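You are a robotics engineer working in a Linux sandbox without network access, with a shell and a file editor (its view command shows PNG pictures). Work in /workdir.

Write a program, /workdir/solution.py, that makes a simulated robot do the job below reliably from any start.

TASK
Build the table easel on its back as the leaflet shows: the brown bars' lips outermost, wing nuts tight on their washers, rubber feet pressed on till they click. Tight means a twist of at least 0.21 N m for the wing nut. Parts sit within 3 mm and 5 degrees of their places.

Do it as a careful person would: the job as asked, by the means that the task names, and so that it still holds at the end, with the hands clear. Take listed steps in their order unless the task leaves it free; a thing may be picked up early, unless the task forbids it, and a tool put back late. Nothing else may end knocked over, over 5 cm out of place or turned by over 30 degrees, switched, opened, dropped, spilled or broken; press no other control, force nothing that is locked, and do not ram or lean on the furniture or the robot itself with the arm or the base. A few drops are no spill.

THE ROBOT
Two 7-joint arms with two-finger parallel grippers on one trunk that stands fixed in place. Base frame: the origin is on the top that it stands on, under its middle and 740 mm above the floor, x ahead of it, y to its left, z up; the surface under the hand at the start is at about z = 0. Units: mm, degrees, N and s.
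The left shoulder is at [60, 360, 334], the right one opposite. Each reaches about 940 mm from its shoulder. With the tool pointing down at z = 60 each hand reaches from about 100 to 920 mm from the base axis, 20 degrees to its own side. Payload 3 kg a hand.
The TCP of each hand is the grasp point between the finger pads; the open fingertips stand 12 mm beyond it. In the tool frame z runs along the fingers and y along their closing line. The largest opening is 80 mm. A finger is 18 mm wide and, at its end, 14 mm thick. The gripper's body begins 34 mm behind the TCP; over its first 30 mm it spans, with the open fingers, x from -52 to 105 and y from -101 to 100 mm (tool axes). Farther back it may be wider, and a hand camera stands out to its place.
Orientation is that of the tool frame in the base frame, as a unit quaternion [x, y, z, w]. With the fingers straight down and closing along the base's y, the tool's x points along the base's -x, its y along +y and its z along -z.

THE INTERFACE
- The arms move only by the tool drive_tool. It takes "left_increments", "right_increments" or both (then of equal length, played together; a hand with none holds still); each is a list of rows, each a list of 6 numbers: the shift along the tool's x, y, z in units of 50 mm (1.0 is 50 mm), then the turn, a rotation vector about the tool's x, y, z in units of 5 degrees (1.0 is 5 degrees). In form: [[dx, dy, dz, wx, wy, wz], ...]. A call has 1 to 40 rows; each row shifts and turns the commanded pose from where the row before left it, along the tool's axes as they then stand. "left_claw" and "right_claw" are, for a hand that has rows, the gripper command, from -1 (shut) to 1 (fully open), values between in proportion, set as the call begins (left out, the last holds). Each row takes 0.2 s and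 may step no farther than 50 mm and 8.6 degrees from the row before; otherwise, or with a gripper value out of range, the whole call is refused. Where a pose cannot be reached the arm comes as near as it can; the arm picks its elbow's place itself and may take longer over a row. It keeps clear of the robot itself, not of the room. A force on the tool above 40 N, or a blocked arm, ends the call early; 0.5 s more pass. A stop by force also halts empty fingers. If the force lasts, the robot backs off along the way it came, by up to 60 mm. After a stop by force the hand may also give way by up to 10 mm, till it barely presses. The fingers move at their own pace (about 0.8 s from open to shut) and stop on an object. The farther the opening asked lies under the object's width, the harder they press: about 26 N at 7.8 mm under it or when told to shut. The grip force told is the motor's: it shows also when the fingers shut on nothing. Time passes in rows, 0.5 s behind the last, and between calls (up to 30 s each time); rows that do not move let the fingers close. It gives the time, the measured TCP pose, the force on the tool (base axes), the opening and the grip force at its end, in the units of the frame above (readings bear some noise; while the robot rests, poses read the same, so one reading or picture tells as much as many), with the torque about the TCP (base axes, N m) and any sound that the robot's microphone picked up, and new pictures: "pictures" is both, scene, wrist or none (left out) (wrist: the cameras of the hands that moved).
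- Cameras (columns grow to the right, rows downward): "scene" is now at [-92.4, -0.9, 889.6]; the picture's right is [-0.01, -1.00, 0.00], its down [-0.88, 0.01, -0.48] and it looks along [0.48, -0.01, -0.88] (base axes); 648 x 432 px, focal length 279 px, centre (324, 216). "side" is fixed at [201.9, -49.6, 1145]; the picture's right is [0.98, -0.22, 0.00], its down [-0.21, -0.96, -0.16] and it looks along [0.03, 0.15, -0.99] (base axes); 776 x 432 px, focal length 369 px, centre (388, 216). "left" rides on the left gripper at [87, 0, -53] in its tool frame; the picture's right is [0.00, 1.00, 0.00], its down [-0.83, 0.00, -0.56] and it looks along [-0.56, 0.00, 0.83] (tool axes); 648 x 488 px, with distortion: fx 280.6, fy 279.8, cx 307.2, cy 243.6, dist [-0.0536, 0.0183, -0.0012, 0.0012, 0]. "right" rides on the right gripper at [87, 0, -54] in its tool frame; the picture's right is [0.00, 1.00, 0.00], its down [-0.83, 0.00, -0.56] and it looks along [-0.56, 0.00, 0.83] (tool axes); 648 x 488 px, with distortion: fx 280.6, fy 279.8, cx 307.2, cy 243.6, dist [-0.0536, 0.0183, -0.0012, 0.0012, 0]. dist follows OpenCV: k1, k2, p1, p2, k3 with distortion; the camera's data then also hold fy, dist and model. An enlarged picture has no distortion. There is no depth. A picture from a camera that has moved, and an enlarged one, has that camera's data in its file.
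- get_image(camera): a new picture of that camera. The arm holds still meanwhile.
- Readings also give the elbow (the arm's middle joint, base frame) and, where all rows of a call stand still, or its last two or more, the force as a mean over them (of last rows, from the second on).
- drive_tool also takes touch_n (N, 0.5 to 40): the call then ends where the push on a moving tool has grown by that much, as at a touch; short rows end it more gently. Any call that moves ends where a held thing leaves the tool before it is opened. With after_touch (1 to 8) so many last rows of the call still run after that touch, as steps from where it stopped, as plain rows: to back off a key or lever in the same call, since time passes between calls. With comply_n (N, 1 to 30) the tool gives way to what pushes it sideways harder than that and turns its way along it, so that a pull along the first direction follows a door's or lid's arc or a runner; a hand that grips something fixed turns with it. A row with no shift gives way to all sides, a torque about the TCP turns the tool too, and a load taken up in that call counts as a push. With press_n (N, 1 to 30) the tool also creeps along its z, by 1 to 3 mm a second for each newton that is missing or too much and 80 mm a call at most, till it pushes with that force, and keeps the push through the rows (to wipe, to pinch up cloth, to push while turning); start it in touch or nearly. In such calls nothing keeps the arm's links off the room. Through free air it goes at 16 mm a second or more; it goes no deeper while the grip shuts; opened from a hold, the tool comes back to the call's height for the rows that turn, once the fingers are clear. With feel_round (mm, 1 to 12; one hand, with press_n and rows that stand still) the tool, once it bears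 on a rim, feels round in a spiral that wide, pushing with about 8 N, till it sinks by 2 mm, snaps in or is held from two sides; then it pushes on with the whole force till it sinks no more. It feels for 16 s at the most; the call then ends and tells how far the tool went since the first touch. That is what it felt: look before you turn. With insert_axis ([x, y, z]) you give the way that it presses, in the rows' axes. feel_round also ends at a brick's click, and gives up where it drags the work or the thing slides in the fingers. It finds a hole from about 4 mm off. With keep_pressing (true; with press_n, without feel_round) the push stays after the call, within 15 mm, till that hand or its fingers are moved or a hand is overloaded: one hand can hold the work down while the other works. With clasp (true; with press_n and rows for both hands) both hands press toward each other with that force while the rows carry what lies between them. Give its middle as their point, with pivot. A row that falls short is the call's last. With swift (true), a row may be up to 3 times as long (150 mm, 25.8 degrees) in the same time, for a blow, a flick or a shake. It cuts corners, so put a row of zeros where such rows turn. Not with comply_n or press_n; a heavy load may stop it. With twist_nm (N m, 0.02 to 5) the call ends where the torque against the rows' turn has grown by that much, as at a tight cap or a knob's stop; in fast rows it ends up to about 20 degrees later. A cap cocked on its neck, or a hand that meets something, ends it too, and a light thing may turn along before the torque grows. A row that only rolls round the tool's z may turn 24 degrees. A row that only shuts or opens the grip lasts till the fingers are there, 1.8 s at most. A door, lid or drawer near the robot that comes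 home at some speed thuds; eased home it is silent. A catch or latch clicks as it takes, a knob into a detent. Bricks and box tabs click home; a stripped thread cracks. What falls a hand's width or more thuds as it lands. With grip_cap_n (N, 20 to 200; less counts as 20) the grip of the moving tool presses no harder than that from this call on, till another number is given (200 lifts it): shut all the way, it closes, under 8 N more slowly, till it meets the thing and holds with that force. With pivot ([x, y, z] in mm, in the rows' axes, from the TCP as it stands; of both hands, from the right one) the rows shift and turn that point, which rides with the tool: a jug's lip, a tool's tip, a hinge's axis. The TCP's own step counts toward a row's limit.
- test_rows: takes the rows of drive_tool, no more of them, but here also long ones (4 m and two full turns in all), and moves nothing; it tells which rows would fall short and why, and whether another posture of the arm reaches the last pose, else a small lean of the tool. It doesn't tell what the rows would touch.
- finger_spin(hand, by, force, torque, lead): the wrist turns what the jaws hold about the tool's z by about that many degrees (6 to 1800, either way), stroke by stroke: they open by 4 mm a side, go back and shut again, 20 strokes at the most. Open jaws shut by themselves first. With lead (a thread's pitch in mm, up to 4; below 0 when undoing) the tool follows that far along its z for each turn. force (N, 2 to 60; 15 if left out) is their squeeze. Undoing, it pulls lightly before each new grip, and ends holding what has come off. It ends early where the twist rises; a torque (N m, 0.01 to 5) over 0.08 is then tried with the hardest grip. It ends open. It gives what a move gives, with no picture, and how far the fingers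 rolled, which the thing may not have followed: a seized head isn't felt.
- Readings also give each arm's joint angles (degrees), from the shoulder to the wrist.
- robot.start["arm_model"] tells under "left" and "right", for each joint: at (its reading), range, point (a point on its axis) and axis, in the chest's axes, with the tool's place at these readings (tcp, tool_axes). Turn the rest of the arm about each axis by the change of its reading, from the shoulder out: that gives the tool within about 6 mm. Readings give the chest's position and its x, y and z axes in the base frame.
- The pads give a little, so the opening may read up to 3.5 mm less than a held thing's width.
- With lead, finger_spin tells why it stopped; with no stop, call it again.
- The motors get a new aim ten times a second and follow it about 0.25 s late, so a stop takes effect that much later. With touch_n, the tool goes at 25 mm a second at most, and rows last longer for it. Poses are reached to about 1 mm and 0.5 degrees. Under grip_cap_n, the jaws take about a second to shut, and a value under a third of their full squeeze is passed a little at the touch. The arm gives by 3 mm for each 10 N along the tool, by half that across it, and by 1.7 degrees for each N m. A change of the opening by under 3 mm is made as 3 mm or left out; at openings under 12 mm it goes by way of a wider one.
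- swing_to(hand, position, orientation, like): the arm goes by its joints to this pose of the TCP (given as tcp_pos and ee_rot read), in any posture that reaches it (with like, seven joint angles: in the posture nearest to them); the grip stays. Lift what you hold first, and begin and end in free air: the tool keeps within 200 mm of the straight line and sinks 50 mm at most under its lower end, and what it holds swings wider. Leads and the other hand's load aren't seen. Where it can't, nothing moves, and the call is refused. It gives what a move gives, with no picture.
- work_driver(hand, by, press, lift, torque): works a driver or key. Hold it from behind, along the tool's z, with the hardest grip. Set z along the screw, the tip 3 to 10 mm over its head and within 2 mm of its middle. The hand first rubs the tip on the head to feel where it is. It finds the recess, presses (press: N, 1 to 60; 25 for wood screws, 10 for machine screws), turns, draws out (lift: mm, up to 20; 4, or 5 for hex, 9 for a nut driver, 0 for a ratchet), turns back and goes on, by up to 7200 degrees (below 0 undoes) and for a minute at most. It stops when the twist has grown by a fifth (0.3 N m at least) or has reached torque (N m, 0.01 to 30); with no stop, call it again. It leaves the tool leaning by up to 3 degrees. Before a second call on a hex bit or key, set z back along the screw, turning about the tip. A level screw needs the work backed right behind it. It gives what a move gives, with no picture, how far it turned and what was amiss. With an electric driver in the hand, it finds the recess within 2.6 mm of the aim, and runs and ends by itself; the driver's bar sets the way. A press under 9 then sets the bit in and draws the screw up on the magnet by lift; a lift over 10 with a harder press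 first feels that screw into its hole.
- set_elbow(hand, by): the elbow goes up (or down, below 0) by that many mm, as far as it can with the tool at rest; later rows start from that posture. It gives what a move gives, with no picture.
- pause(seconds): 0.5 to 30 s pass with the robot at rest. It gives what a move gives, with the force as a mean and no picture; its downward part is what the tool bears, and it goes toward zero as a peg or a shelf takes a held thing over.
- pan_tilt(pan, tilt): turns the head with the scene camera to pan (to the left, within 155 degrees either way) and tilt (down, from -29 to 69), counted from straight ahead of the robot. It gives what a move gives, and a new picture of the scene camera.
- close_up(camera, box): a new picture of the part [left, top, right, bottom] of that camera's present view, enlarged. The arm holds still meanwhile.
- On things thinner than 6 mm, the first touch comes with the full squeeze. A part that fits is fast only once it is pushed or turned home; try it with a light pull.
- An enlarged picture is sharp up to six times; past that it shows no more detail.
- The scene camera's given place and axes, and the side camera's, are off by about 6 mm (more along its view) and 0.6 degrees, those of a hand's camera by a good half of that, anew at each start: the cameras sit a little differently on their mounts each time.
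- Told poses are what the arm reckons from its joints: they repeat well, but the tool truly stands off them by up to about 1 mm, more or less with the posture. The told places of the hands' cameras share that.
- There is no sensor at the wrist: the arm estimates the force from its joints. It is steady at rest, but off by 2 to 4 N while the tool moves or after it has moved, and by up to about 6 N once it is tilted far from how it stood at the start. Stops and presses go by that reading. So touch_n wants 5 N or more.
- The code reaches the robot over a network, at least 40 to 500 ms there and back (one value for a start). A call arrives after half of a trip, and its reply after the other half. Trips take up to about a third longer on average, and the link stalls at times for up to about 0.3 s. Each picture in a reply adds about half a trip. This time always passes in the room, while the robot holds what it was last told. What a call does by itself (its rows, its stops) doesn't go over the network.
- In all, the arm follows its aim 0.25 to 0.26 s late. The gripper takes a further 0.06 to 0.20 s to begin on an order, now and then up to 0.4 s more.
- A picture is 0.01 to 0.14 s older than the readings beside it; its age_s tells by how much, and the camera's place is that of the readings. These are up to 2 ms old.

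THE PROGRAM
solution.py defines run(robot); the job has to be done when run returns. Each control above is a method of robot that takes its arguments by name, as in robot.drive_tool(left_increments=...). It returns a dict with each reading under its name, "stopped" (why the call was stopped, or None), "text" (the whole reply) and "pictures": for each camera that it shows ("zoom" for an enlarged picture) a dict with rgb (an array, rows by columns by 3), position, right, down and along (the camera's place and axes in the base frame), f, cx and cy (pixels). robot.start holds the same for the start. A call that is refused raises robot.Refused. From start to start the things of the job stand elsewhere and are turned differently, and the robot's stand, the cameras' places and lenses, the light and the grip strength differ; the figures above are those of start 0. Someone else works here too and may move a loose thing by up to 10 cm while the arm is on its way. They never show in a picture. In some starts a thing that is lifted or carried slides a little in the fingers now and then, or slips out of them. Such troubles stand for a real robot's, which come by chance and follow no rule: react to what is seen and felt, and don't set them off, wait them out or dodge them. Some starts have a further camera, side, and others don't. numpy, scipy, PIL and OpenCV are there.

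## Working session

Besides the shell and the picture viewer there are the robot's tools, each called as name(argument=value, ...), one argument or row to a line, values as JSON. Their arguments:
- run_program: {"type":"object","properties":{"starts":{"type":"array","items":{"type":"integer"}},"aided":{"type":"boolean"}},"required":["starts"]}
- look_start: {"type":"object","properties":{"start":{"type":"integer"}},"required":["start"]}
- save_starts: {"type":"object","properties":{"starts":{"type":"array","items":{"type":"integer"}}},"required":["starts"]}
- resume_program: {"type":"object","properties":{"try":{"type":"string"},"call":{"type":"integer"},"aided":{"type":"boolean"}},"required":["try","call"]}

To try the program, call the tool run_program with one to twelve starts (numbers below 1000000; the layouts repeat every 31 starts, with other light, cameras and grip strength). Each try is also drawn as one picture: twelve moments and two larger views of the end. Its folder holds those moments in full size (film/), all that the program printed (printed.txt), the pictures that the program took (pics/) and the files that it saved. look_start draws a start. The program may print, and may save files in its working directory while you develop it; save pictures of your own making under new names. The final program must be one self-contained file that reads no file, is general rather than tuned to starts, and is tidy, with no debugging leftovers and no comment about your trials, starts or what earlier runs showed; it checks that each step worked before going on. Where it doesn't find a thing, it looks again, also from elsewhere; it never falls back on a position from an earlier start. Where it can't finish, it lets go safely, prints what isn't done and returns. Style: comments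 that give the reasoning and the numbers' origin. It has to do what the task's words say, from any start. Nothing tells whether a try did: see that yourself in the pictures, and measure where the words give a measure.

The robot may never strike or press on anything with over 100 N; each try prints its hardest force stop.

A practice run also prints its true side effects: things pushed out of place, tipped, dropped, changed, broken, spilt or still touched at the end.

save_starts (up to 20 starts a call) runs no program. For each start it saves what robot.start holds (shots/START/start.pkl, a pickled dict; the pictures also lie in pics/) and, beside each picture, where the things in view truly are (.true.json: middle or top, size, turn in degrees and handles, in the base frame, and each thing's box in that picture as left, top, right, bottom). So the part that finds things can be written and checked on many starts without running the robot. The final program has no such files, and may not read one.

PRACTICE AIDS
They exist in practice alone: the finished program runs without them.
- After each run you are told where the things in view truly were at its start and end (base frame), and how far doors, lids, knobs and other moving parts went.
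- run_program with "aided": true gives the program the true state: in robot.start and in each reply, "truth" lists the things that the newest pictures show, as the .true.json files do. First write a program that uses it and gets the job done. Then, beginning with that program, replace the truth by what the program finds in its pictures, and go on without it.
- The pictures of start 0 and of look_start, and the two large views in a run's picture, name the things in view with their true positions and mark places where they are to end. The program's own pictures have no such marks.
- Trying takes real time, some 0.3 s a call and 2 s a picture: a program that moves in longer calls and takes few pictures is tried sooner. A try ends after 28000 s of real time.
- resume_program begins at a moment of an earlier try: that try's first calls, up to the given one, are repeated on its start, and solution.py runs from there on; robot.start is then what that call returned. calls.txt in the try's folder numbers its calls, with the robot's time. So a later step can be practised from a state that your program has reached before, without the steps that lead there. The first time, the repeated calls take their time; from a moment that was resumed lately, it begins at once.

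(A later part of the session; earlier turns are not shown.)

```bash
cd /workdir; ls; wc -l src/*; cat src/i_steps.py
```

```text
build.py
d0.txt
d1.txt
dbg.py
dry.py
ed.py
ex
fix0.pkl
fix_r0.pkl
fixes023.pkl
lay.py
log.txt
mont.py
mp.py
p0.prof
pics
probes.pkl
runs
seat023.pkl
sh.py
shots
show.py
sol029.py
solution.py
sp
src
src_0700
st.pkl
start0
t.py
t10.py
t11.py
t12.py
t13.py
t14.py
t15.py
t16.py
t17.py
t18.py
t19.py
t2.py
t20.py
t21.py
t22.py
t23.py
t24.py
t25.py
t3.py
t4.py
t5.py
t6.py
t7.py
t8.py
t9.py
t_bundle.py
   112 src/a_base.py
   141 src/b_arm.py
   128 src/c_shapes.py
   368 src/d_view.py
   135 src/e_space.py
   317 src/f_move.py
   243 src/g_bench.py
   318 src/h_grasp.py
   385 src/i_steps.py
   230 src/j_job.py
  2377 total


# ---------------------------------------------------------------- the leaflet's steps

# The easel's pose, the room without the easel, and the room with it.
Site = namedtuple("Site", "F loose space")
Way = namedtuple("Way", "plan holder")      # the working hand's plan, and that of the hand that holds the easel
LEGS = [flat(*(a + b) / 2, FRAME_TOP, heading(b - a)) for a, b in zip(STUDS[:2], STUDS[2:])]
NUT_SEAT = BAR_TOP + WASHER_THICK
NUT_START = STUD_TOP - 4.4                  # a nut sinks this far before the thread begins


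def plainest(plans):
    """The first plan in a plain posture, or else the least awkward one."""
    best = None
    for plan in filter(None, plans):
        best = min(best or plan, plan, key=lambda plan: plan.cost)
        if best.cost < 1:
            break
    return best


def holder_for(site, plan, spots):
    """A plan for the other hand to grip the easel at one of these spots while plan is carried out."""
    hand = OTHER[plan.hand]
    found = []
    for tilt, spot_pose, yaw in itertools.product(TILTS, spots, (0, 180)):
        tool = site.F @ spot_pose @ pinch((0, 0), -1, yaw, tilt)
        holder = site.space.takes(tool, 34) and site.space.plan(hand, [raised(tool, 56), tool], beside=plan.path[-1])
        if holder:
            # The arms' true postures stray from the planned ones, so room between them counts for much.
            apart = arms_apart(plan.hand, plan.path, holder.path[-1])
            if apart > 52:
                found.append(holder._replace(cost=holder.cost + max(0, 90 - apart) / 25))
                if found[-1].cost < 1:
                    break
    return plainest(found)


class Lay:
    """Lay a stick or a bar over its two pins."""
    stage = "wood"
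    SLIDES = [(x, 0, z, 0, pitch, 0) for pitch in (0, 3, -3, 7, -7, 12, -12) for x in (0, 6, -6) for z in (0, 3)]

    def __init__(self, name, kind, place):
        self.name, self.kind, self.place = name, kind, place
        self.drop = (DOWEL_TOP if kind == "mast" else STUD_TOP) - place[2, 3]
        self.hover = STUD_TOP + 22 - place[2, 3]
        self.adds = {name: list(zip(SHAPES[kind].at(place), SHAPES[kind].inks))}

    def suits(self, load):
        return True

    def way(self, site, hand, load):
        T = site.F @ self.place
        tool = T @ inv(load.T)
        if site.loose.headroom(T, load.shape.cloud)[0] > 3 and site.space.takes(tool, 38):
            plan = site.space.plan(hand, [raised(tool, self.hover), tool])
            return plan and Way(plan, None)
        return None

    def carry_out(self, job, way):
        arm, frame = job.arms[way.plan.hand], job.frame
        arm.travel(job.bench.space(), way.plan)
        # A hole clears its pin by 0.55 mm, and the pin's chamfer adds 1 mm; later tries are nudged by as much.
        for nudge in ((0, 0), (0, 0), (1.3, 0), (-1.3, 0), (0, 1.3), (0, -1.3)):
            view = arm.look(carry(arm.pose, (30, 0, 0)), 300)
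            held, support = arm.measure_load(view, (10, 3, 1, 1, 1.5, 2), (3, 1.5, 0.8, 0.5), self.SLIDES)
            if support < 0.4:
                raise Trouble(f"the {self.name} has slid too far in the fingers")
            arm.load.T = held
            view.hide(arm.load)
            job.bench.locate(arm, frame, view)
            tool = frame.T @ self.place @ shift(*nudge) @ inv(arm.load.T)
            arm.go(raised(tool, self.hover - 8))
            arm.centre(raised(tool, self.drop + 2.5))
            arm.sink(raised(arm.aim, -self.drop - 6), 6, 3)
            note("left to go", arm.pose[2, 3] - tool[2, 3])  #DBG
            if arm.pose[2, 3] < tool[2, 3] + 2.2:
                break
            arm.go(raised(tool, self.hover), step=10)
        else:
            raise Trouble(f"the {self.name} would not go over its pins")
        load, arm.aim = arm.load, arm.pose
        arm.let_go()
        arm.go(raised(tool, 85), step=20)
        place = frame.T @ self.place
        view = arm.look(carry(place, load.shape.middle), load.shape.radius + 15)
        T, support = fit(view, load.shape, place, np.array([1.5, 1.5, 1, 0.5, 1, 1]), (3, 1.5, 0.8), place[:3, :3])
        off = norm(carry(T, load.shape.corners) - carry(place, load.shape.corners)).max()
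        note("laid", self.name, untwist(inv(place) @ T), "%.1f %.2f" % (off, support))  #DBG
        tag(view, "laid", kind=self.kind, T0=place, T1=T, score=support)  #DBG
        if support < 0.4 or off > 5:
            job.bench.parts.append(load.at(T))
            raise Trouble(f"the {self.name} did not stay in its place")


def sight_stud(job, arm, stud):
    """Where a stud's axis meets the table, from a close look."""
    for _ in range(2):
        T = shift(*carry(job.frame.T, (*stud, 0)))
        view = arm.look(T[:3, 3] + (0, 0, 45), 14)
        S, support = fit(view, SHAPES["stud"], T, np.array([10, 10, 0, 0, 0, 0.0]), (3, 2, 1, 0.6))
        note("stud", (S - T)[:2, 3], "%.2f" % support)  #DBG
        tag(view, "stud", kind="stud", T0=T, T1=S, score=support)  #DBG
        if support > 0.6:
            return S[:3, 3]
        job.bench.locate(arm, job.frame)
    return carry(job.frame.T, (*stud, 0))


class Thread:
    """Put a washer or a nut on its stud."""
    SLIDES = [(x, 0, z, 0, pitch, 0) for pitch in (0, 15, -15) for x in (0, 2.5, -2.5) for z in (0, 2.5)]

    def __init__(self, kind, index):
        self.name, self.kind, self.stud = f"{kind} {index + 1}", kind, STUDS[index]
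        self.stage = "washers" if kind == "washer" else self.name
        self.rest = BAR_TOP if kind == "washer" else NUT_START
        radius, height = (9, WASHER_THICK) if kind == "washer" else (16.5, 18)
        self.adds = {self.name: [(lathe([(radius, self.rest), (radius, self.rest + height)], shift(*self.stud), 12), None)]}
        self.yaw = 0.0          # how the part was put on, against the frame

    def suits(self, load):
        """Whether the part can stand upright with the hand tilted by no more than 60 degrees."""
        return load.T[2, 2] < -0.5

    def deepest(self, space, tool):
        """How far the tool can go down from where the part is level with the stud's tip, and still open its fingers."""
        return min(STUD_TOP - self.rest, *(space.headroom(tool, hand_points(opening))[0] - 1 for opening in (18, 28)))

    def way(self, site, hand, load):
        def plan(yaw):
            tool = site.F @ flat(*self.stud, STUD_TOP, yaw) @ inv(load.T)
            deep = self.deepest(site.space, tool)
            return deep > 4 and site.space.plan(hand, [raised(tool, 44), raised(tool, -deep)])

        # Fingers that close across the bar are farthest from its lip.
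        best = self.suits(load) and plainest(plan(yaw) for yaw in (90, 270, 60, 120, 240, 300, 30, 150, 210, 330, 0, 180))
        return best and Way(best, None)

    def slid(self, arm):
        """Look at the part in the fingers; tells whether it has slid, and if so takes that down."""
        view = arm.look(carry(arm.pose @ arm.load.T, arm.load.shape.middle), arm.load.shape.radius + 8)
        held, support = arm.measure_load(view, (3, 1, 0.7, 2, 5, 10 * (self.kind == "nut")), (2, 1, 0.6), self.SLIDES)
        # What the pick told is surer than this slanting view: its error is that of the stud's sighting, and cancels.
        change = untwist(inv(arm.load.T) @ held)
        slid = support > 0.45 and (norm(change[:3]) > 2 or norm(change[3:5]) > 7)
        if slid:
            arm.load.T = held
        return slid

    def put_on(self, job, arm):
        """Lower the part over its stud; tells whether it went on."""
        top = sight_stud(job, arm, self.stud) + (0, 0, STUD_TOP)
        tool = flat(*top, heading((arm.aim @ arm.load.T)[:, 0])) @ inv(arm.load.T)
        deep = max(self.deepest(job.site().space, tool), 4)

        def depth():
            return tool[2, 3] - arm.pose[2, 3]

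        arm.go(raised(tool, 12))
        arm.centre(raised(tool, 2.5))
        arm.sink(raised(arm.aim, -deep - 5), 7, 1.5)
        note("depth", depth(), deep)  #DBG
        if 1.3 < depth() < 0.6 * deep:      # past the chamfer, and only rubbing
            arm.sink(raised(arm.aim, depth() - deep - 3), 7, 1.5)
            note("depth", depth(), deep)  #DBG
        if depth() < 0.6 * deep:
            arm.aim = arm.pose
            arm.feel_in((0, 0, -1))
            note("felt", (tool - arm.pose)[:3, 3])  #DBG
        arm.aim = arm.pose
        # A washer that has tipped in the fingers goes down just as far, but beside its stud.
        return depth() > 0.6 * deep and not (self.kind == "washer" and self.slid(arm))

    def carry_out(self, job, way):
        arm = job.arms[way.plan.hand]
        for _ in range(4):
            arm.travel(job.bench.space(), way.plan)
            if self.slid(arm):
                way = self.way(job.site(), arm.hand, arm.load)
                if not way:
                    raise Trouble(f"the {self.name} has slid too far in the fingers")
                arm.travel(job.bench.space(), way.plan)
            if self.put_on(job, arm):
                break
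            arm.go(raised(arm.aim, 44), step=8)
        else:
            raise Trouble(f"the {self.name} would not go over its stud")
        released = arm.pose @ arm.load.T
        self.yaw = heading(released[:, 0]) - heading(job.frame.T[:, 0])
        arm.let_go(9)
        arm.go(raised(arm.aim, 46), step=12)
        if self.sight(arm, flat(*released[:2, 3], self.rest, heading(released[:, 0]))) is None:
            job.bench.locate(arm, job.frame)
            if self.sight(arm, job.frame.T @ flat(*self.stud, self.rest, self.yaw)) is None:
                raise Trouble(f"the {self.name} is not on its stud", released[:3, 3])

    def sight(self, arm, place):
        """The part's pose on its stud, if it is seen near that place."""
        view = arm.look(place[:3, 3] + (0, 0, 5), 24)
        if self.kind == "washer":
            view.hiders += SHAPES["stud"].at(shift(*place[:2, 3]))
        T, best = None, 0.5
        for yaw in range(0, 180, 20 if self.kind == "nut" else 180):
            give = np.array([3, 3, 1.5, 0, 0, 20.0 * (self.kind == "nut")])
            found, support = fit(view, SHAPES[self.kind], place @ turn("z", yaw), give, (3, 2, 1, 0.6))
            if support > best:
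                T, best = found, support
            if best > 0.8:
                break
        note("on stud", self.name, untwist(inv(place) @ T) if T is not None else None, "%.2f" % best)  #DBG
        tag(view, "on stud", kind=self.kind, T0=place, T1=T, score=best)  #DBG
        return T


class Tighten:
    """Run a nut down by half turns and tighten it, while the other hand holds the far end of the easel."""
    kind = None
    GRIP = 14           # the TCP over the nut's underside: the pads have the boss, and the wings between them

    def __init__(self, nut):
        self.name, self.stage, self.nut, self.stud = f"tightening {nut.name}", nut.stage, nut, nut.stud
        self.spots = [shift(150, 0, FRAME_TOP)] if self.stud[0] < 0 else [leg @ shift(-126) for leg in LEGS]
        self.adds = {nut.name: [(lathe([(16.5, NUT_SEAT), (16.5, NUT_SEAT + 18)], shift(*self.stud), 12), None)]}
        self.bottom = NUT_START

    def strokes(self, site, hand, beside=None):
        """Plans for a half turn clockwise and the way back above the wings, from the middle of the wrist's range outward."""
        point = carry(site.F, (*self.stud, NUT_SEAT + self.GRIP))
        middle = heading(point - SHOULDER[hand]) + 180 + ZERO[hand][6]
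        for yaw in middle + 90 + np.array([0, 30, -30, 55, -55]):
            poses = [down(point, yaw - turned) for turned in (0, 90, 180)]
            back = [raised(T, 36) for T in poses[::-1]]
            if site.loose.headroom(between(*poses[:2], 9, 15) + between(*poses[1:], 9, 15), hand_points(20)).min() > 0:
                plan = site.space.plan(hand, [back[-1], *poses, *back], 2, beside)
                if plan:
                    yield plan

    def way(self, site, hand, _):
        for plan in itertools.islice(self.strokes(site, hand), 3):
            holder = holder_for(site, plan, self.spots)
            if holder:
                return Way(plan, holder)
        return None

    def sight(self, job, arm):
        """The nut's pose on its stud."""
        for _ in range(2):
            T = self.nut.sight(arm, job.frame.T @ flat(*self.stud, self.bottom, self.nut.yaw))
            if T is not None:
                return T
            job.bench.locate(arm, job.frame)
        raise Trouble(f"the {self.nut.name} was not made out on its stud")

    def regrip(self, arm, start, back):
        """Let go of the nut, roll back by this angle above its wings, and come down at start."""
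        above = at_least(arm.aim, start[2, 3] + 26)
        arm.go(*[above @ turn("z", back * share) for share in (0, 0.5, 1)], raised(start, 22), step=14, angle=23, opening=19, wait=3)
        arm.sink(start, 7, 5)
        if arm.pose[2, 3] > start[2, 3] + 3:
            raise Trouble("the fingers came down on a nut's wing")

    def carry_out(self, job, way):
        holder = job.hold(job.frame, way.holder)
        arm = holder.other
        plan = max(self.strokes(job.site(), arm.hand, holder.q), default=None,
                   key=lambda plan: min(arms_apart(arm.hand, plan.path, holder.q), 90) / 25 - plan.cost)
        if not plan:
            raise Trouble("there was no room to turn a nut")
        arm.travel(job.bench.space(), plan)
        arm.grip(19)
        first, nut = heading(plan.poses[0][:, 0]), self.sight(job, arm)
        wings, stops = heading(nut[:, 0]), 0

        def stage(yaw):
            """How far into the stroke a heading lies."""
            return wrap(first - yaw - 90) + 90

        # The told torque strays by 0.2 N m, so 0.5 N m, three times running, is safely over the 0.21 N m asked for.
        for _ in range(26):
            turned = stage(arm.aim[:3, 0] @ np.eye(3)[:2].T @ [0, 0] + heading(arm.aim[:, 0]))
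            if not stops or turned > 130:
                now, turned = turned, (stage(wings) + 50) % 180 - 50
                self.regrip(arm, down((*nut[:2, 3], self.bottom + self.GRIP), first - turned), turned - now)
                arm.aim = arm.aim
            stops += 0
class Press:
    """Press a foot on its peg, while the other hand holds that leg."""
    kind = "foot"
    RUN = PEG_ROOT - PEG_TIP + 10       # the push starts 10 mm before the peg
    SLIDES = [(x, 0, z, 0, pitch, 0) for pitch in (0, 15, -15) for x in (0, 3, -3) for z in (0, 3)]

    def __init__(self, index):
        self.name = self.stage = f"foot {index + 1}"
        self.leg = LEGS[index]
        self.place = self.leg @ shift(PEG_ROOT, 0, PLY / 2) @ turn("y", -90)
        self.adds = {self.name: [(SHAPES["foot"].at(self.place)[0], None)]}

    def seated(self, F, load):
        return min((F @ self.place @ turn("z", flip) @ inv(load.T) for flip in (0, 180)), key=lambda tool: tool[2, 2])

    def suits(self, load):
        """Whether the foot can lie level with the hand tilted by no more than 60 degrees."""
        return self.seated(np.eye(4), load)[2, 2] < -0.5

    def way(self, site, hand, load):
        tool, along = self.seated(site.F, load), (site.F @ self.leg)[:3, 0]
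        start, end = shift(*-self.RUN * along) @ tool, shift(*10 * along) @ tool
        if self.suits(load) and site.space.takes(tool, 30) and site.space.takes(start, 30):
            plan = site.space.plan(hand, [raised(start, 60), start, end])
            holder = plan and holder_for(site, plan, [self.leg @ shift(x) for x in (40, 15, 55)])
            return holder and Way(plan, holder)
        return None

    def carry_out(self, job, way):
        arm, frame = job.arms[way.plan.hand], job.frame
        arm.travel(job.bench.space(), way.plan)
        arm.anchored = True
        holder = job.hold(frame, way.holder)
        leg = frame.T @ self.leg
        view = arm.look(carry(arm.pose @ arm.load.T, arm.load.shape.middle), 22)
        held, support = arm.measure_load(view, (0.7, 1, 3, 2, 5, 0), (2, 1, 0.6), self.SLIDES)
        change = untwist(inv(arm.load.T) @ held)
        if support > 0.45 and (norm(change[:3]) > 1.5 or norm(change[3:5]) > 6):
            arm.load.T = held
        along = leg[:3, 0]
        arm.go(shift(*-self.RUN * along) @ self.seated(frame.T, arm.load), step=15)
        view = arm.look(carry(leg, (PEG_ROOT, 0, 6)), 35)
        T, support = fit(view, SHAPES["leg"], leg, np.array([3, 3, 0, 0, 0, 0.0]), (3, 2, 1, 0.6))
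        note("peg", untwist(inv(leg) @ T), "%.2f" % support)  #DBG
        tag(view, "peg", kind="leg", T0=leg, T1=T, score=support)  #DBG
        tool = shift(*(T - leg)[:3, 3] * (support > 0.4)) @ self.seated(frame.T, arm.load)
        arm.centre(shift(*(7 - self.RUN) * along) @ tool, along)
        clicked = self.push(arm, tool, along)
        if clicked:
            arm.let_go()
        arm.go(shift(*-self.RUN * along) @ tool, step=8)
        arm.anchored = False
        holder.let_go()
        for hand in (holder, arm):
            hand.go(raised(hand.aim, 60), step=20)
        if not clicked:
            raise Trouble(f"the {self.name} did not click")

    @staticmethod
    def push(arm, tool, along):
        """Push the foot over the peg and home; tells whether it clicked."""
        def short():
            return (tool - arm.pose)[:3, 3] @ along

        arm.sink(shift(*14 * along) @ arm.aim, 6, 2)
        note("short", short())  #DBG
        if short() > 8:
            arm.aim = arm.pose
            arm.feel_in(along)
            note("felt", short())  #DBG
            if short() > 8:
                return False
        # The push grows by about 5 N a step; such fits take 24 N at the most.
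        before = arm.read("force")
        for _ in range(10):
            if "heard" in arm.link.reading["text"] or (before - arm.read("force")) @ along > 28:
                break
            arm.go(shift(*2.5 * along) @ arm.aim, step=1.3)
            note("push", round(short(), 1), (before - arm.read("force")) @ along, "heard" in arm.link.reading["text"])  #DBG
        clicked, arm.aim = "heard" in arm.link.reading["text"], arm.pose
        return clicked


NUTS = [Thread("nut", index) for index in range(4)]
STEPS = [Lay("mast", "mast", shift(z=FRAME_TOP)), Lay("first leg", "leg", LEGS[0]), Lay("second leg", "leg", LEGS[1]),
         # A bar's lip is on its +y side, and has to face away from the frame's middle.
         Lay("ledge", "ledge", flat(*DOWELS[0], FRAME_TOP + PLY, 90)), Lay("top bar", "bar", flat(*DOWELS[1], FRAME_TOP + PLY, -90)),
         *[Thread("washer", index) for index in range(4)], *[step for nut in NUTS for step in (nut, Tighten(nut))], Press(0), Press(1)]


@lru_cache(None)
def easel(done):
    """The easel's shape once so many steps are done."""
    pieces = {"frame": list(zip(SHAPES["frame"].solids, SHAPES["frame"].inks))}
    for step in STEPS[:done]:
        pieces.update(step.adds)
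    return Shape([solid for piece in pieces.values() for solid in piece])
```

```bash
cd /workdir; cat src/a_base.py src/b_arm.py src/f_move.py
```

```text
import itertools
from collections import namedtuple
from contextlib import suppress
from functools import lru_cache

import cv2
import numpy as np
from scipy import ndimage
from scipy.optimize import least_squares
from scipy.spatial import ConvexHull
from scipy.spatial.transform import Rotation

HANDS = ("left", "right")
OTHER = {"left": "right", "right": "left"}


class Trouble(Exception):
    """A step did not work. point, if given, is where things may no longer lie as they did."""

    def __init__(self, reason, point=None):
        super().__init__(reason)
        self.point = point


# ---------------------------------------------------------------- poses
# A pose is a 4 x 4 matrix; lengths are in mm and angles in degrees.

def shift(x=0.0, y=0.0, z=0.0):
    T = np.eye(4)
    T[:3, 3] = x, y, z
    return T


def turn(axis, angle):
    i, j = {"x": (1, 2), "y": (2, 0), "z": (0, 1)}[axis]
    c, s = np.cos(np.radians(angle)), np.sin(np.radians(angle))
    T = np.eye(4)
    T[i, i], T[i, j], T[j, i], T[j, j] = c, -s, s, c
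    return T


def twist(v):
    """The pose for a shift v[:3] and a rotation vector v[3:]."""
    T = shift(*v[:3])
    T[:3, :3] = Rotation.from_rotvec(v[3:], degrees=True).as_matrix()
    return T


def untwist(T):
    return np.r_[T[:3, 3], Rotation.from_matrix(T[:3, :3]).as_rotvec(degrees=True)]


def inv(T):
    out = np.eye(4)
    out[:3, :3] = T[:3, :3].T
    out[:3, 3] = -T[:3, :3].T @ T[:3, 3]
    return out


def carry(T, points):
    return np.asarray(points, float) @ T[:3, :3].T + T[:3, 3]


def flat(x, y, z=0.0, yaw=0.0):
    return shift(x, y, z) @ turn("z", yaw)


def heading(v):
    return np.degrees(np.arctan2(v[1], v[0]))


def wrap(angle):
    return (angle + 180) % 360 - 180


def norm(v):
    return np.linalg.norm(v, axis=-1)


def down(point, yaw, tilt=0.0):
    """Tool pose with the fingers down and the camera's side toward yaw; tilt raises that side."""
    return flat(*point, yaw) @ turn("x", 180) @ turn("y", tilt)


def raised(T, by):
    return shift(z=by) @ T


def at_least(T, z):
    return raised(T, max(0, z - T[2, 3]))


def lean(T):
    """How far T's z axis is from upright."""
    return np.degrees(np.arccos(np.clip(T[2, 2], -1, 1)))


def roll_of(T):
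    """How far T is turned from upright about its own x."""
    return np.degrees(np.arctan2(T[2, 1], T[2, 2]))


def between(A, B, step, angle):
    """Poses on the straight way from A to B, B included, no farther apart than step and angle."""
    way, spin = B[:3, 3] - A[:3, 3], untwist(inv(A) @ B)[3:]
    count = max(1, int(np.ceil(max(norm(way) / step, norm(spin) / angle) - 1e-6)))
    shares = np.arange(1, count + 1)[:, None] / count
    poses = np.tile(A, (count, 1, 1))
    poses[:, :3, :3] = A[:3, :3] @ Rotation.from_rotvec(shares * spin, degrees=True).as_matrix()
    poses[:, :3, 3] += shares * way
    return list(poses)


# ---------------------------------------------------------------- the arms
# Link lengths and joint ranges are those of robot.start["arm_model"], put in Denavit-Hartenberg
# form (a, d, alpha). A joint reading r stands for the angle SIGN * r + ZERO.

SHOULDER = {"left": np.array([60.0, 360, 334]), "right": np.array([60.0, -360, 334])}
SIGN = {"left": np.array([-1, 1, -1, -1, -1, -1, -1]), "right": np.array([1, 1, 1, -1, 1, -1, 1])}
ZERO = {"left": np.array([0, 0, 0, 0, 0, 180, -45]), "right": np.array([0, 0, 0, 0, 0, 180, 45])}
LINKS = np.array([turn("x", alpha) @ shift(a, 0, d) for a, d, alpha in [
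    (0, 0, 0), (0, 0, -90), (0, 316, 90), (82.5, 0, 90), (-82.5, 384, -90), (0, 0, 90), (88, 0, 90)]])
TOOL = {"left": flat(0, 0, 207, -135), "right": flat(0, 0, 207, 135)}
RANGE = np.array([[-164, 164], [-99, 99], [-164, 164], [-174, -6], [-164, 164], [1, 213], [-164, 164]])

# Balls (x, y, z, radius) that fill the seven links and the hand, each in its own frame.
BALLS = [
    [(0, -70, 0, 58), (0, -30, 0, 60), (0, 0, -70, 60), (0, 0, -120, 60), (0, 0, -170, 60)],
    [(0, 0, 30, 60), (0, 0, 70, 58), (0, -70, 0, 58), (0, -120, 0, 58), (0, -170, 0, 58)],
    [(0, 0, -60, 55), (0, 0, -100, 60), (80, 55, 0, 55), (80, 20, 0, 55)],
    [(0, 0, 20, 55), (0, 0, 55, 55), (-80, 95, 0, 58), (-80, 60, 0, 55)],
    [(0, 0, -260, 56), (0, 0, -220, 55), (0, 50, -180, 42), (0, 80, -130, 30), (0, 88, -80, 30), (0, 35, 0, 50), (0, 78, 0, 50)],
    [(0, 0, 5, 50), (86, 35, 0, 47), (86, -10, 0, 47)],
    [(0, 0, 70, 46), (35, 35, 82, 30), (55, 55, 84, 25)],
    [(0, y, z, 24) for y in (-80, -48, -16, 16, 48, 80) for z in (-54, -86)]
    + [(88, 0, -63, 21), (55, 0, -80, 14), (-40, 0, -62, 23)],
]
BALL_LINK = np.array([i for i, link in enumerate(BALLS) for _ in link])
BALL_AT = np.array([ball for link in BALLS for ball in link], float)
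# What never moves: the two arms' plinths, and the camera's post between them with its clamp.
PLINTHS = np.array([(60 + x, side + y, z, r) for side in (360, -360) for x, y, z, r in [
    (0, 0, 35, 74), (0, 0, 95, 68), (-60, 45, 20, 60), (-60, -45, 20, 60), (-70, 0, 65, 62)]], float)
POST = np.array([(0, 0, 25, 48), (0, 0, 70, 42), (40, 0, 110, 30), (-5, 0, 115, 36), (-70, 0, 120, 38)]
                + [(-10 - 0.25 * rise, 0, 150 + rise, 26) for rise in range(0, 760, 38)], float)


def link_frames(hand, q):
    """Frames of the seven links and of the tool for the postures q: (n, 8, 4, 4)."""
    q = np.radians(np.atleast_2d(q))
    joints = np.zeros(q.shape + (4, 4))
    joints[..., 0, 0] = joints[..., 1, 1] = np.cos(q)
    joints[..., 1, 0] = np.sin(q)
    joints[..., 0, 1] = -joints[..., 1, 0]
    joints[..., 2, 2] = joints[..., 3, 3] = 1
    steps, frames = LINKS @ joints, np.empty((len(q), 8, 4, 4))
    T = shift(*SHOULDER[hand])
    for i in range(7):
        T = frames[:, i] = T @ steps[:, i]
    frames[:, 7] = T @ TOOL[hand]
    return frames


def solve_arm(hand, T):
    """All postures that reach T, in closed form for every third degree of the last joint.

    The last joint fixes the wrist centre, whose distance from the shoulder gives the elbow's bend;
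    the forearm lies square to the sixth axis (two ways), and the shoulder follows (two ways).
    """
    def dot(a, b):
        return (a * b).sum(-1, keepdims=True)

    x7, y7, z7, centre = (T @ inv(TOOL[hand]))[:3].T
    q7 = np.radians(np.repeat(np.arange(-162, 163, 3.0), 4))[:, None]
    wrist_way = np.resize([1, 1, -1, -1], len(q7))[:, None]
    shoulder_way = np.resize([1, -1], len(q7))[:, None]
    x6, z6 = np.cos(q7) * x7 - np.sin(q7) * y7, np.sin(q7) * x7 + np.cos(q7) * y7
    reach = centre - 88 * x6 - SHOULDER[hand]
    upper, fore, offset = 316, 384, 82.5
    a, b = upper * fore - offset ** 2, offset * (upper + fore)
    with np.errstate(invalid="ignore", divide="ignore"):
        spare = dot(reach, reach) - upper ** 2 - fore ** 2 - 2 * offset ** 2
        q4 = -np.arccos(spare / 2 / np.hypot(a, b)) - np.arctan2(b, a)
        s, c = np.sin(q4), np.cos(q4)
        across, along = upper * s + offset * c - offset, upper * c - offset * s + fore
        u, v = dot(x6, reach), -dot(z7, reach)
        q6 = np.arctan2(u, v) + wrist_way * np.arccos(along / np.hypot(u, v))
        z5, x5 = np.sin(q6) * x6 - np.cos(q6) * z7, np.cos(q6) * x6 + np.sin(q6) * z7
        x4 = (reach - along * z5) / across
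        q5 = np.arctan2(dot(x4, z6), dot(x4, x5))
        z3, x3 = s * x4 + c * z5, c * x4 - s * z5
        q2 = shoulder_way * np.arccos(z3[:, 2:])
        q1 = np.arctan2(shoulder_way * z3[:, 1:2], shoulder_way * z3[:, :1])
        x2 = np.c_[np.cos(q2) * np.cos(q1), np.cos(q2) * np.sin(q1), -np.sin(q2)]
        q3 = np.arctan2(dot(x3, np.c_[-np.sin(q1), np.cos(q1), 0 * q1]), dot(x3, x2))
        q = np.degrees(np.c_[q1, q2, q3, q4, q5, q6, q7])
        q[:, 5] = (q[:, 5] + 70) % 360 - 70
    return q[((q >= RANGE[:, 0]) & (q <= RANGE[:, 1])).all(1)]


def glide(hand, q, poses):
    """The postures that rows through these poses lead to: the arm moves its joints the least it can."""
    path = [np.array(q, float)]
    frames = link_frames(hand, q)[0]
    for T in [T for A, B in zip([frames[7]] + list(poses), poses) for T in between(A, B, 25, 8)]:
        for _ in range(6):
            axes, arms = frames[:7, :3, 2], frames[7, :3, 3] - frames[:7, :3, 3]
            J = np.r_[np.cross(axes, arms).T / 200, axes.T]     # 200 mm weigh as much as a radian
            R = T[:3, :3] @ frames[7, :3, :3].T
            miss = np.r_[(T[:3, 3] - frames[7, :3, 3]) / 200, (R - R.T)[[2, 0, 1], [1, 2, 0]] / 2]
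            step = np.degrees(J.T @ np.linalg.solve(J @ J.T + 1e-3 * np.eye(6), miss))
            path.append(path[-1] + step / max(1, abs(step).max() / 10))
            frames = link_frames(hand, path[-1])[0]
            if abs(step).max() < 10 and norm(J @ np.radians(step) - miss) < 0.005:
                break
        else:
            path.append(RANGE[:, 1] + 1.0)      # by a singular posture the joints would race; that counts as out of range
        if ((path[-1] < RANGE[:, 0]) | (path[-1] > RANGE[:, 1])).any():
            break


def awkwardness(q):
    """0 for a plain elbow-up posture; grows with twisted links, a long reach and near the joints' ends."""
    room = np.minimum(q - RANGE[:, 0], RANGE[:, 1] - q)
    wanted = np.array([20, 12, 20, 11, 20, 15, 15])
    return (6 * (np.maximum(0, 1 - room / wanted) ** 2).sum(-1) + (np.maximum(0, q[..., 3] + 95) / 25) ** 2
            + (q[..., 2] / 50) ** 2 + (q[..., 4] / 70) ** 2 + (q[..., 0] / 130) ** 2)


def shakiness(q):
    """A further cost for fine work near singular postures, where the joints race and the tool strays by some mm."""
    frames = link_frames("left", q)
    axes = frames[:, :7, :3, 2]
    J = np.concatenate([np.cross(axes, frames[:, 7:, :3, 3] - frames[:, :7, :3, 3]) / 200, axes], -1)
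    return (np.maximum(0, 0.16 - np.linalg.svd(J, compute_uv=False)[:, -1]) / 0.025) ** 2


def arm_balls(frames):
    """The centres (n, m, 3) of an arm's balls."""
    F = frames[:, BALL_LINK]
    return (F[..., :3, :3] @ BALL_AT[:, :3, None])[..., 0] + F[..., :3, 3]


def arms_apart(hand, path, beside):
    """Least distance between an arm in any of these postures and the other in the posture beside."""
    return gap(arm_balls(link_frames(hand, path)), BALL_AT[:, 3], arm_balls(link_frames(OTHER[hand], beside)), BALL_AT[:, 3]).min()


def gap(a, ra, b, rb):
    """Least distance between two sets of balls, for each posture."""
    squares = (a * a).sum(-1)[..., None] + (b * b).sum(-1)[..., None, :] - 2 * a @ np.swapaxes(b, -1, -2)
    return (np.sqrt(np.maximum(squares, 0)) - ra[:, None] - rb).min((-2, -1))



# ---------------------------------------------------------------- moving and looking

CRUISE = 12         # headroom for a hand and its load on the way
LOW = 76            # at this height they clear every loose part, wherever it may have been moved to
CHANCE = np.random.default_rng(0)


def joint_line(a, b, step):
    """Postures on the straight way from a to b, b included, no farther apart than step."""
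    return np.linspace(a, b, int(abs(b - a).max() / step) + 2)[1:]


class Link:
    """The robot, with its newest readings."""

    def __init__(self, robot):
        self.robot, self.reading, self.still = robot, robot.start, True
        self.arms = {hand: Arm(self, hand) for hand in HANDS}

    def call(self, control, **arguments):
        try:
            self.reading = getattr(self.robot, control)(**arguments)
        except self.robot.Refused as refusal:
            raise Trouble(f"the robot refused {control}") from refusal
        self.still = control == "pause"
        return self.reading

    def settle(self):
        """An arm creeps on by about 1 mm after its move's reply; wait that out before measuring."""
        if not self.still:
            self.call("pause", seconds=0.6)


class Arm:
    """One arm. Rows go on from the pose last commanded, so that pose is kept here as aim."""

    def __init__(self, link, hand):
        self.link, self.hand = link, hand
        self.aim = self.pose
        self.load = None            # the Part that it carries, with its pose in the tool frame
        self.anchored = False       # whether it holds the easel for the other hand
        self.lens = link.reading["pictures"][hand]
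        self.mount = MOUNT          # where its camera sits
        self.mat = None             # the mat's colour in that camera

    @property
    def other(self):
        return self.link.arms[OTHER[self.hand]]

    def read(self, name):
        return np.array(self.link.reading[f"{self.hand}_{name}"], float)

    @property
    def pose(self):
        T = shift(*self.read("tcp_pos"))
        T[:3, :3] = Rotation.from_quat(self.read("ee_rot")).as_matrix()
        return T

    @property
    def q(self):
        return SIGN[self.hand] * self.read("joint angles") + ZERO[self.hand]

    @property
    def opening(self):
        return float(self.read("opening"))

    def go(self, *poses, step=35, angle=8, opening=None, wait=0, rest=0, **options):
        """Rows through these poses, between wait and rest rows that stand still. Gives why they ended early, if they did."""
        aims = [self.aim] * (1 + wait)
        for T in poses:
            if abs(T - aims[-1]).max() > 1e-4:
                aims += between(aims[-1], T, step, angle)
        aims += aims[-1:] * rest
        if opening is not None:
            options[f"{self.hand}_claw"] = opening / 40 - 1
        for first in range(0, len(aims) - 1, 40):
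            part = aims[first:first + 41]
            rows = np.array([untwist(inv(A) @ B) for A, B in zip(part, part[1:])])
            options[f"{self.hand}_increments"] = (rows / (50, 50, 50, 5, 5, 5)).round(7).tolist()
            reply = self.link.call("drive_tool", **options)
            self.aim, self.link.still = part[-1], rest > 1
            if self.judge(reply, part[-1][:3, 3] - part[0][:3, 3], "touch_n" in options):
                return reply["stopped"]
        return None

    def judge(self, reply, way=None, feeling=False):
        """Keep aim true after a call, and raise Trouble if it ended in a way that wasn't asked for."""
        why = reply["stopped"] or ""
        short = not why and "out of reach" in reply["text"] and norm(untwist(inv(self.aim) @ self.pose)) > 4
        if "on the row's line" in why and norm(way) > 0.1:
            way = way / norm(way)
            self.aim = shift(*way * (way @ (self.pose - self.aim)[:3, 3])) @ self.aim
        elif why or short:
            self.aim = self.pose
        if self.load is not None and ("left the tool" in why or self.opening < 1):
            self.load = None
            raise Trouble("a part slipped out of the fingers", self.pose[:3, 3])
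        if short or "blocked" in why or ("passed its limit" in why and not feeling):
            raise Trouble(f"the {self.hand} arm fell short or met something")
        return bool(why)

    def resync(self):
        """In free air the tool keeps within 0.8 mm and 0.4 degrees of its aim; any more is an error of aim."""
        miss = untwist(inv(self.aim) @ self.pose)
        if norm(miss[:3]) > 1.2 or norm(miss[3:]) > 0.6:
            self.aim = self.pose

    def grip(self, opening):
        self.go(rest=1, opening=opening)

    def rise(self, by, **options):
        self.go(raised(self.aim, by), **options)

    def sink(self, T, force=6, step=4):
        """Go to T gently; tells whether a touch ended the move."""
        return self.go(T, step=step, touch_n=force) is not None

    def centre(self, T, way=(0, 0, 1)):
        """Go to T and work off the 0.7 mm by which the joints' friction leaves the tool beside a line along way."""
        self.go(T, step=12, rest=2)
        for _ in range(4):
            miss = np.cross(way, np.cross((T - self.pose)[:3, 3], way))
            if norm(miss) < 0.35:
                break
            self.go(shift(*0.6 * miss) @ self.aim, rest=2)

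    def feel_in(self, way, force=8):
        """Let the robot feel for a hole that the load has just missed, pressing along this way."""
        self.go(rest=3, feel_round=5, press_n=force, insert_axis=(self.aim[:3, :3].T @ way).tolist())
        self.aim = self.pose

    def let_go(self, room=14):
        self.load, self.anchored = None, False
        self.grip(min(self.opening + room, 80))

    def measure_load(self, view, give, reaches, slides=()):
        """How the load truly sits in the fingers, and the support for that; slides are the slips to reckon with."""
        view.hide(None)
        expected = view.tool @ self.load.T  #DBG

        def fitted(slip):
            T = view.tool @ twist(slip) @ self.load.T
            return fit(view, self.load.shape, T, np.array(give, float), reaches, T[:3, :3])

        best = fitted(np.zeros(6))
        if best[1] < 0.7 and slides:
            # Among many tries one fits a little better by chance, so a slide has to fit clearly better.
            slid = max(map(fitted, slides), key=lambda find: find[1])
            best = slid if slid[1] > best[1] + 0.2 else best
        note("in hand", self.load.kind, untwist(inv(expected) @ best[0]), "%.2f" % best[1])  #DBG
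        tag(view, "in hand", kind=self.load.kind, T0=expected, T1=best[0], score=best[1], count=len(self.load.shape.solids))  #DBG
        return inv(view.tool) @ best[0], best[1]

    def swing(self, q):
        """Go to a posture by the joints, in stages so short that the robot has no cause to leave the straight way."""
        for stage in joint_line(self.q, q, 40):
            T = link_frames(self.hand, stage)[0, 7]
            try:
                reply = self.link.call(
                    "swing_to", hand=self.hand, position=T[:3, 3].tolist(),
                    orientation=Rotation.from_matrix(T[:3, :3]).as_quat().tolist(),
                    like=((stage - ZERO[self.hand]) * SIGN[self.hand]).tolist())
            except Trouble:
                return False
            self.aim = T
            self.judge(reply)
        return True

    def clear(self, space, path, headroom, slack=0):
        """Whether the arm, its hand and its load are clear in all these postures."""
        if not space.admits(self.hand, path, self.other.q, 4 + slack).all():
            return False
        poses, points = link_frames(self.hand, path)[:, 7], hand_points(10 * int(np.ceil(self.opening / 10)))
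        if self.load is not None:
            cloud = carry(self.load.T, self.load.shape.cloud[::1 + len(self.load.shape.cloud) // 200])
            points = np.vstack([points, cloud])
            if headroom > 0:
                robot = np.vstack([PLINTHS, POST, np.c_[arm_balls(link_frames(self.other.hand, self.other.q))[0], BALL_AT[:, 3]]])
                placed = np.array([carry(T, cloud[::2]) for T in poses])
                apart = np.minimum(gap(placed, np.zeros(placed.shape[1]), robot[:, :3], robot[:, 3]), space.off_tall(placed).min(1))
                if apart.min() < min(14, apart[0] - 2, apart[-1] - 2):      # it may well have lain nearer than that
                    return False
        return space.headroom(poses, points, 3).min() > headroom

    def can_follow(self, space, q, plan):
        path = glide(self.hand, q, plan.poses[1:])
        return space.admits(self.hand, path, self.other.q, plan.slack).all() and awkwardness(path).max() < plan.cost + 1

    def by_rows(self, space, plan):
        """Poses for a low way up, across and down to the plan's first pose, if rows can get there."""
        start, goal = self.aim, plan.poses[0]
        arc = link_frames(self.hand, np.linspace(self.q, plan.path[0], 9)[1:-1])[:, 7]
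        line = arc.copy()
        line[:, :3, 3] = np.linspace(start[:3, 3], goal[:3, 3], 9)[1:-1]
        ways = ([[]] if norm(untwist(inv(start) @ goal)[3:]) < 150 else []) + [line, arc]
        for level, way in itertools.product((LOW, 105, 160, 240, 330, 400), ways):
            across = [at_least(T, level) for T in (*way, goal)]
            up = glide(self.hand, self.q, [at_least(start, level)])
            over = glide(self.hand, up[-1], across)
            if awkwardness(over).max() < max(plan.cost, awkwardness(self.q)) + 3 and self.clear(space, over, CRUISE):
                last = glide(self.hand, over[-1], [goal])
                if self.clear(space, np.vstack([up, last]), -99, plan.slack) and self.can_follow(space, last[-1], plan):
                    return [at_least(start, level), *across, goal]
        return None

    def by_joints(self, space, goal, direct):
        """Postures that lead to the posture goal, with up to two drawn at random on the way; or None."""
        def link(a, b):
            path = joint_line(a, b, 3)
            high = link_frames(self.hand, path)[:, 7, 2, 3].min() > LOW - 10
            return high and (len(path) < 3 or self.clear(space, path[1:-1], CRUISE - 4))

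        start = self.q
        if direct and link(start, goal):
            return [goal]
        from_start, to_goal = [], []
        for spread in np.linspace(10, 45, 400):
            via = start + CHANCE.random() * (goal - start) + CHANCE.normal(0, spread, 7)
            if awkwardness(via) > 12 or not self.clear(space, via[None], CRUISE):
                continue
            leaves, arrives = link(start, via), link(via, goal)
            if leaves and arrives:
                return [via, goal]
            for first, second in [(via, end) for end in to_goal[-6:] if leaves] + [(end, via) for end in from_start[-6:] if arrives]:
                if link(first, second):
                    return [first, second, goal]
            if leaves:
                from_start.append(via)
            if arrives:
                to_goal.append(via)
        return None

    def travel(self, space, plan):
        """Bring the tool to the plan's first pose, in a posture from which the rest of it can follow."""
        if not self.other.anchored:
            self.other.make_way(space, plan)
        remedies = [self.ease, self.park] if self.other.anchored else [self.other.park, self.ease, self.park]
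        while not self.try_travel(space, plan):
            if not remedies:
                raise Trouble(f"the {self.hand} arm found no way")
            remedies.pop(0)(space)

    def ease(self, space):
        """Get out of a cramped or stretched posture, toward a reach of 400 mm, if there is room to."""
        reach = norm((self.aim[:3, 3] - SHOULDER[self.hand])[:2])
        T = shift(*outward(self.hand, self.aim) * np.clip(400 - reach, -60, 60)) @ at_least(self.aim, LOW + 30)
        if space.takes(raised(T, -CRUISE), 80):
            with suppress(Trouble):     # as far as it gets will do
                self.go(at_least(self.aim, LOW), T, step=15)

    def try_travel(self, space, plan):
        def aloft(q, T):
            """Swings begin and end in free air."""
            for level in (LOW + 24, LOW):
                path = glide(self.hand, q, [at_least(T, level)])
                if space.admits(self.hand, path, self.other.q, 4).all():
                    break
            return at_least(T, level), path[-1]

        poses = self.by_rows(space, plan)
        if poses is not None:
            self.go(*poses)
            self.resync()
            return True
        self.go(aloft(self.q, self.aim)[0])
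        for direct in (True, False, False):     # the robot's own planner turns down about one way in fifty
            postures = self.by_joints(space, aloft(plan.path[0], plan.poses[0])[1], direct)
            if postures is None:
                break
            if all(self.swing(q) for q in postures):
                self.go(plan.poses[0])
                return True
        return False

    def park(self, space):
        plan = Plan(self.hand, [parked(self.hand)], parked_posture(self.hand)[None], 0.5)
        if norm((self.aim - plan.poses[0])[:3, 3]) > 5 and not self.try_travel(space, plan):
            self.ease(space)
            if not self.try_travel(space, plan):
                raise Trouble(f"the {self.hand} arm could not draw back")

    def make_way(self, space, plan):
        """Park, unless this arm is well away from the other's plan."""
        theirs = np.vstack([np.linspace(self.other.q, plan.path[0], 6), plan.path])
        if arms_apart(plan.hand, theirs, self.q) < 170:
            self.park(space)

    def look(self, point=None, radius=None):
        """A picture of the ball of that radius round point, enlarged up to six times; or the whole view."""
        self.link.settle()
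        size = np.array(self.lens["rgb"].shape[1::-1])
        half, centre = size[0] / 2, size / 2
        if point is not None:
            x, y, z = carry(inv(self.pose @ self.mount), point)
            z = max(z, 20)
            slope = np.array([x, y]) / z
            # A ball looks larger off the lens's axis, and the lens draws it in by 4 % at 45 degrees.
            half = np.clip(self.lens["f"] * radius / z * np.hypot(1, norm(slope)) * 4 / 3, size[0] / 12, half)
            centre = (self.lens["cx"], self.lens["cy"]) + self.lens["f"] * slope * (1 - 0.04 * min(slope @ slope, 1.5))
        half = half * size / size[0]
        centre = np.clip(centre, half, size - half)
        reply = self.link.robot.close_up(camera=self.hand, box=[int(v) for v in np.r_[centre - half, centre + half].round()])
        return View(reply["pictures"]["zoom"], self.read("tcp_pos"), self.opening, self.mount, self.mat, self.load)

    def calibrate(self):
        """Find how the camera sits, from the pads open and nearly shut. Tells whether they were seen well."""
        views = []
        for opening in (80, 24):
            self.go(rest=4, opening=opening)
            views.append(self.look(carry(self.pose, (0, 0, 3)), 45))
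        mount, share = seat_camera(views)
        note("calibrate", self.hand, untwist(inv(MOUNT) @ mount), share)  #DBG
        if share > 0.7:
            self.mount = mount
        return share > 0.7
```

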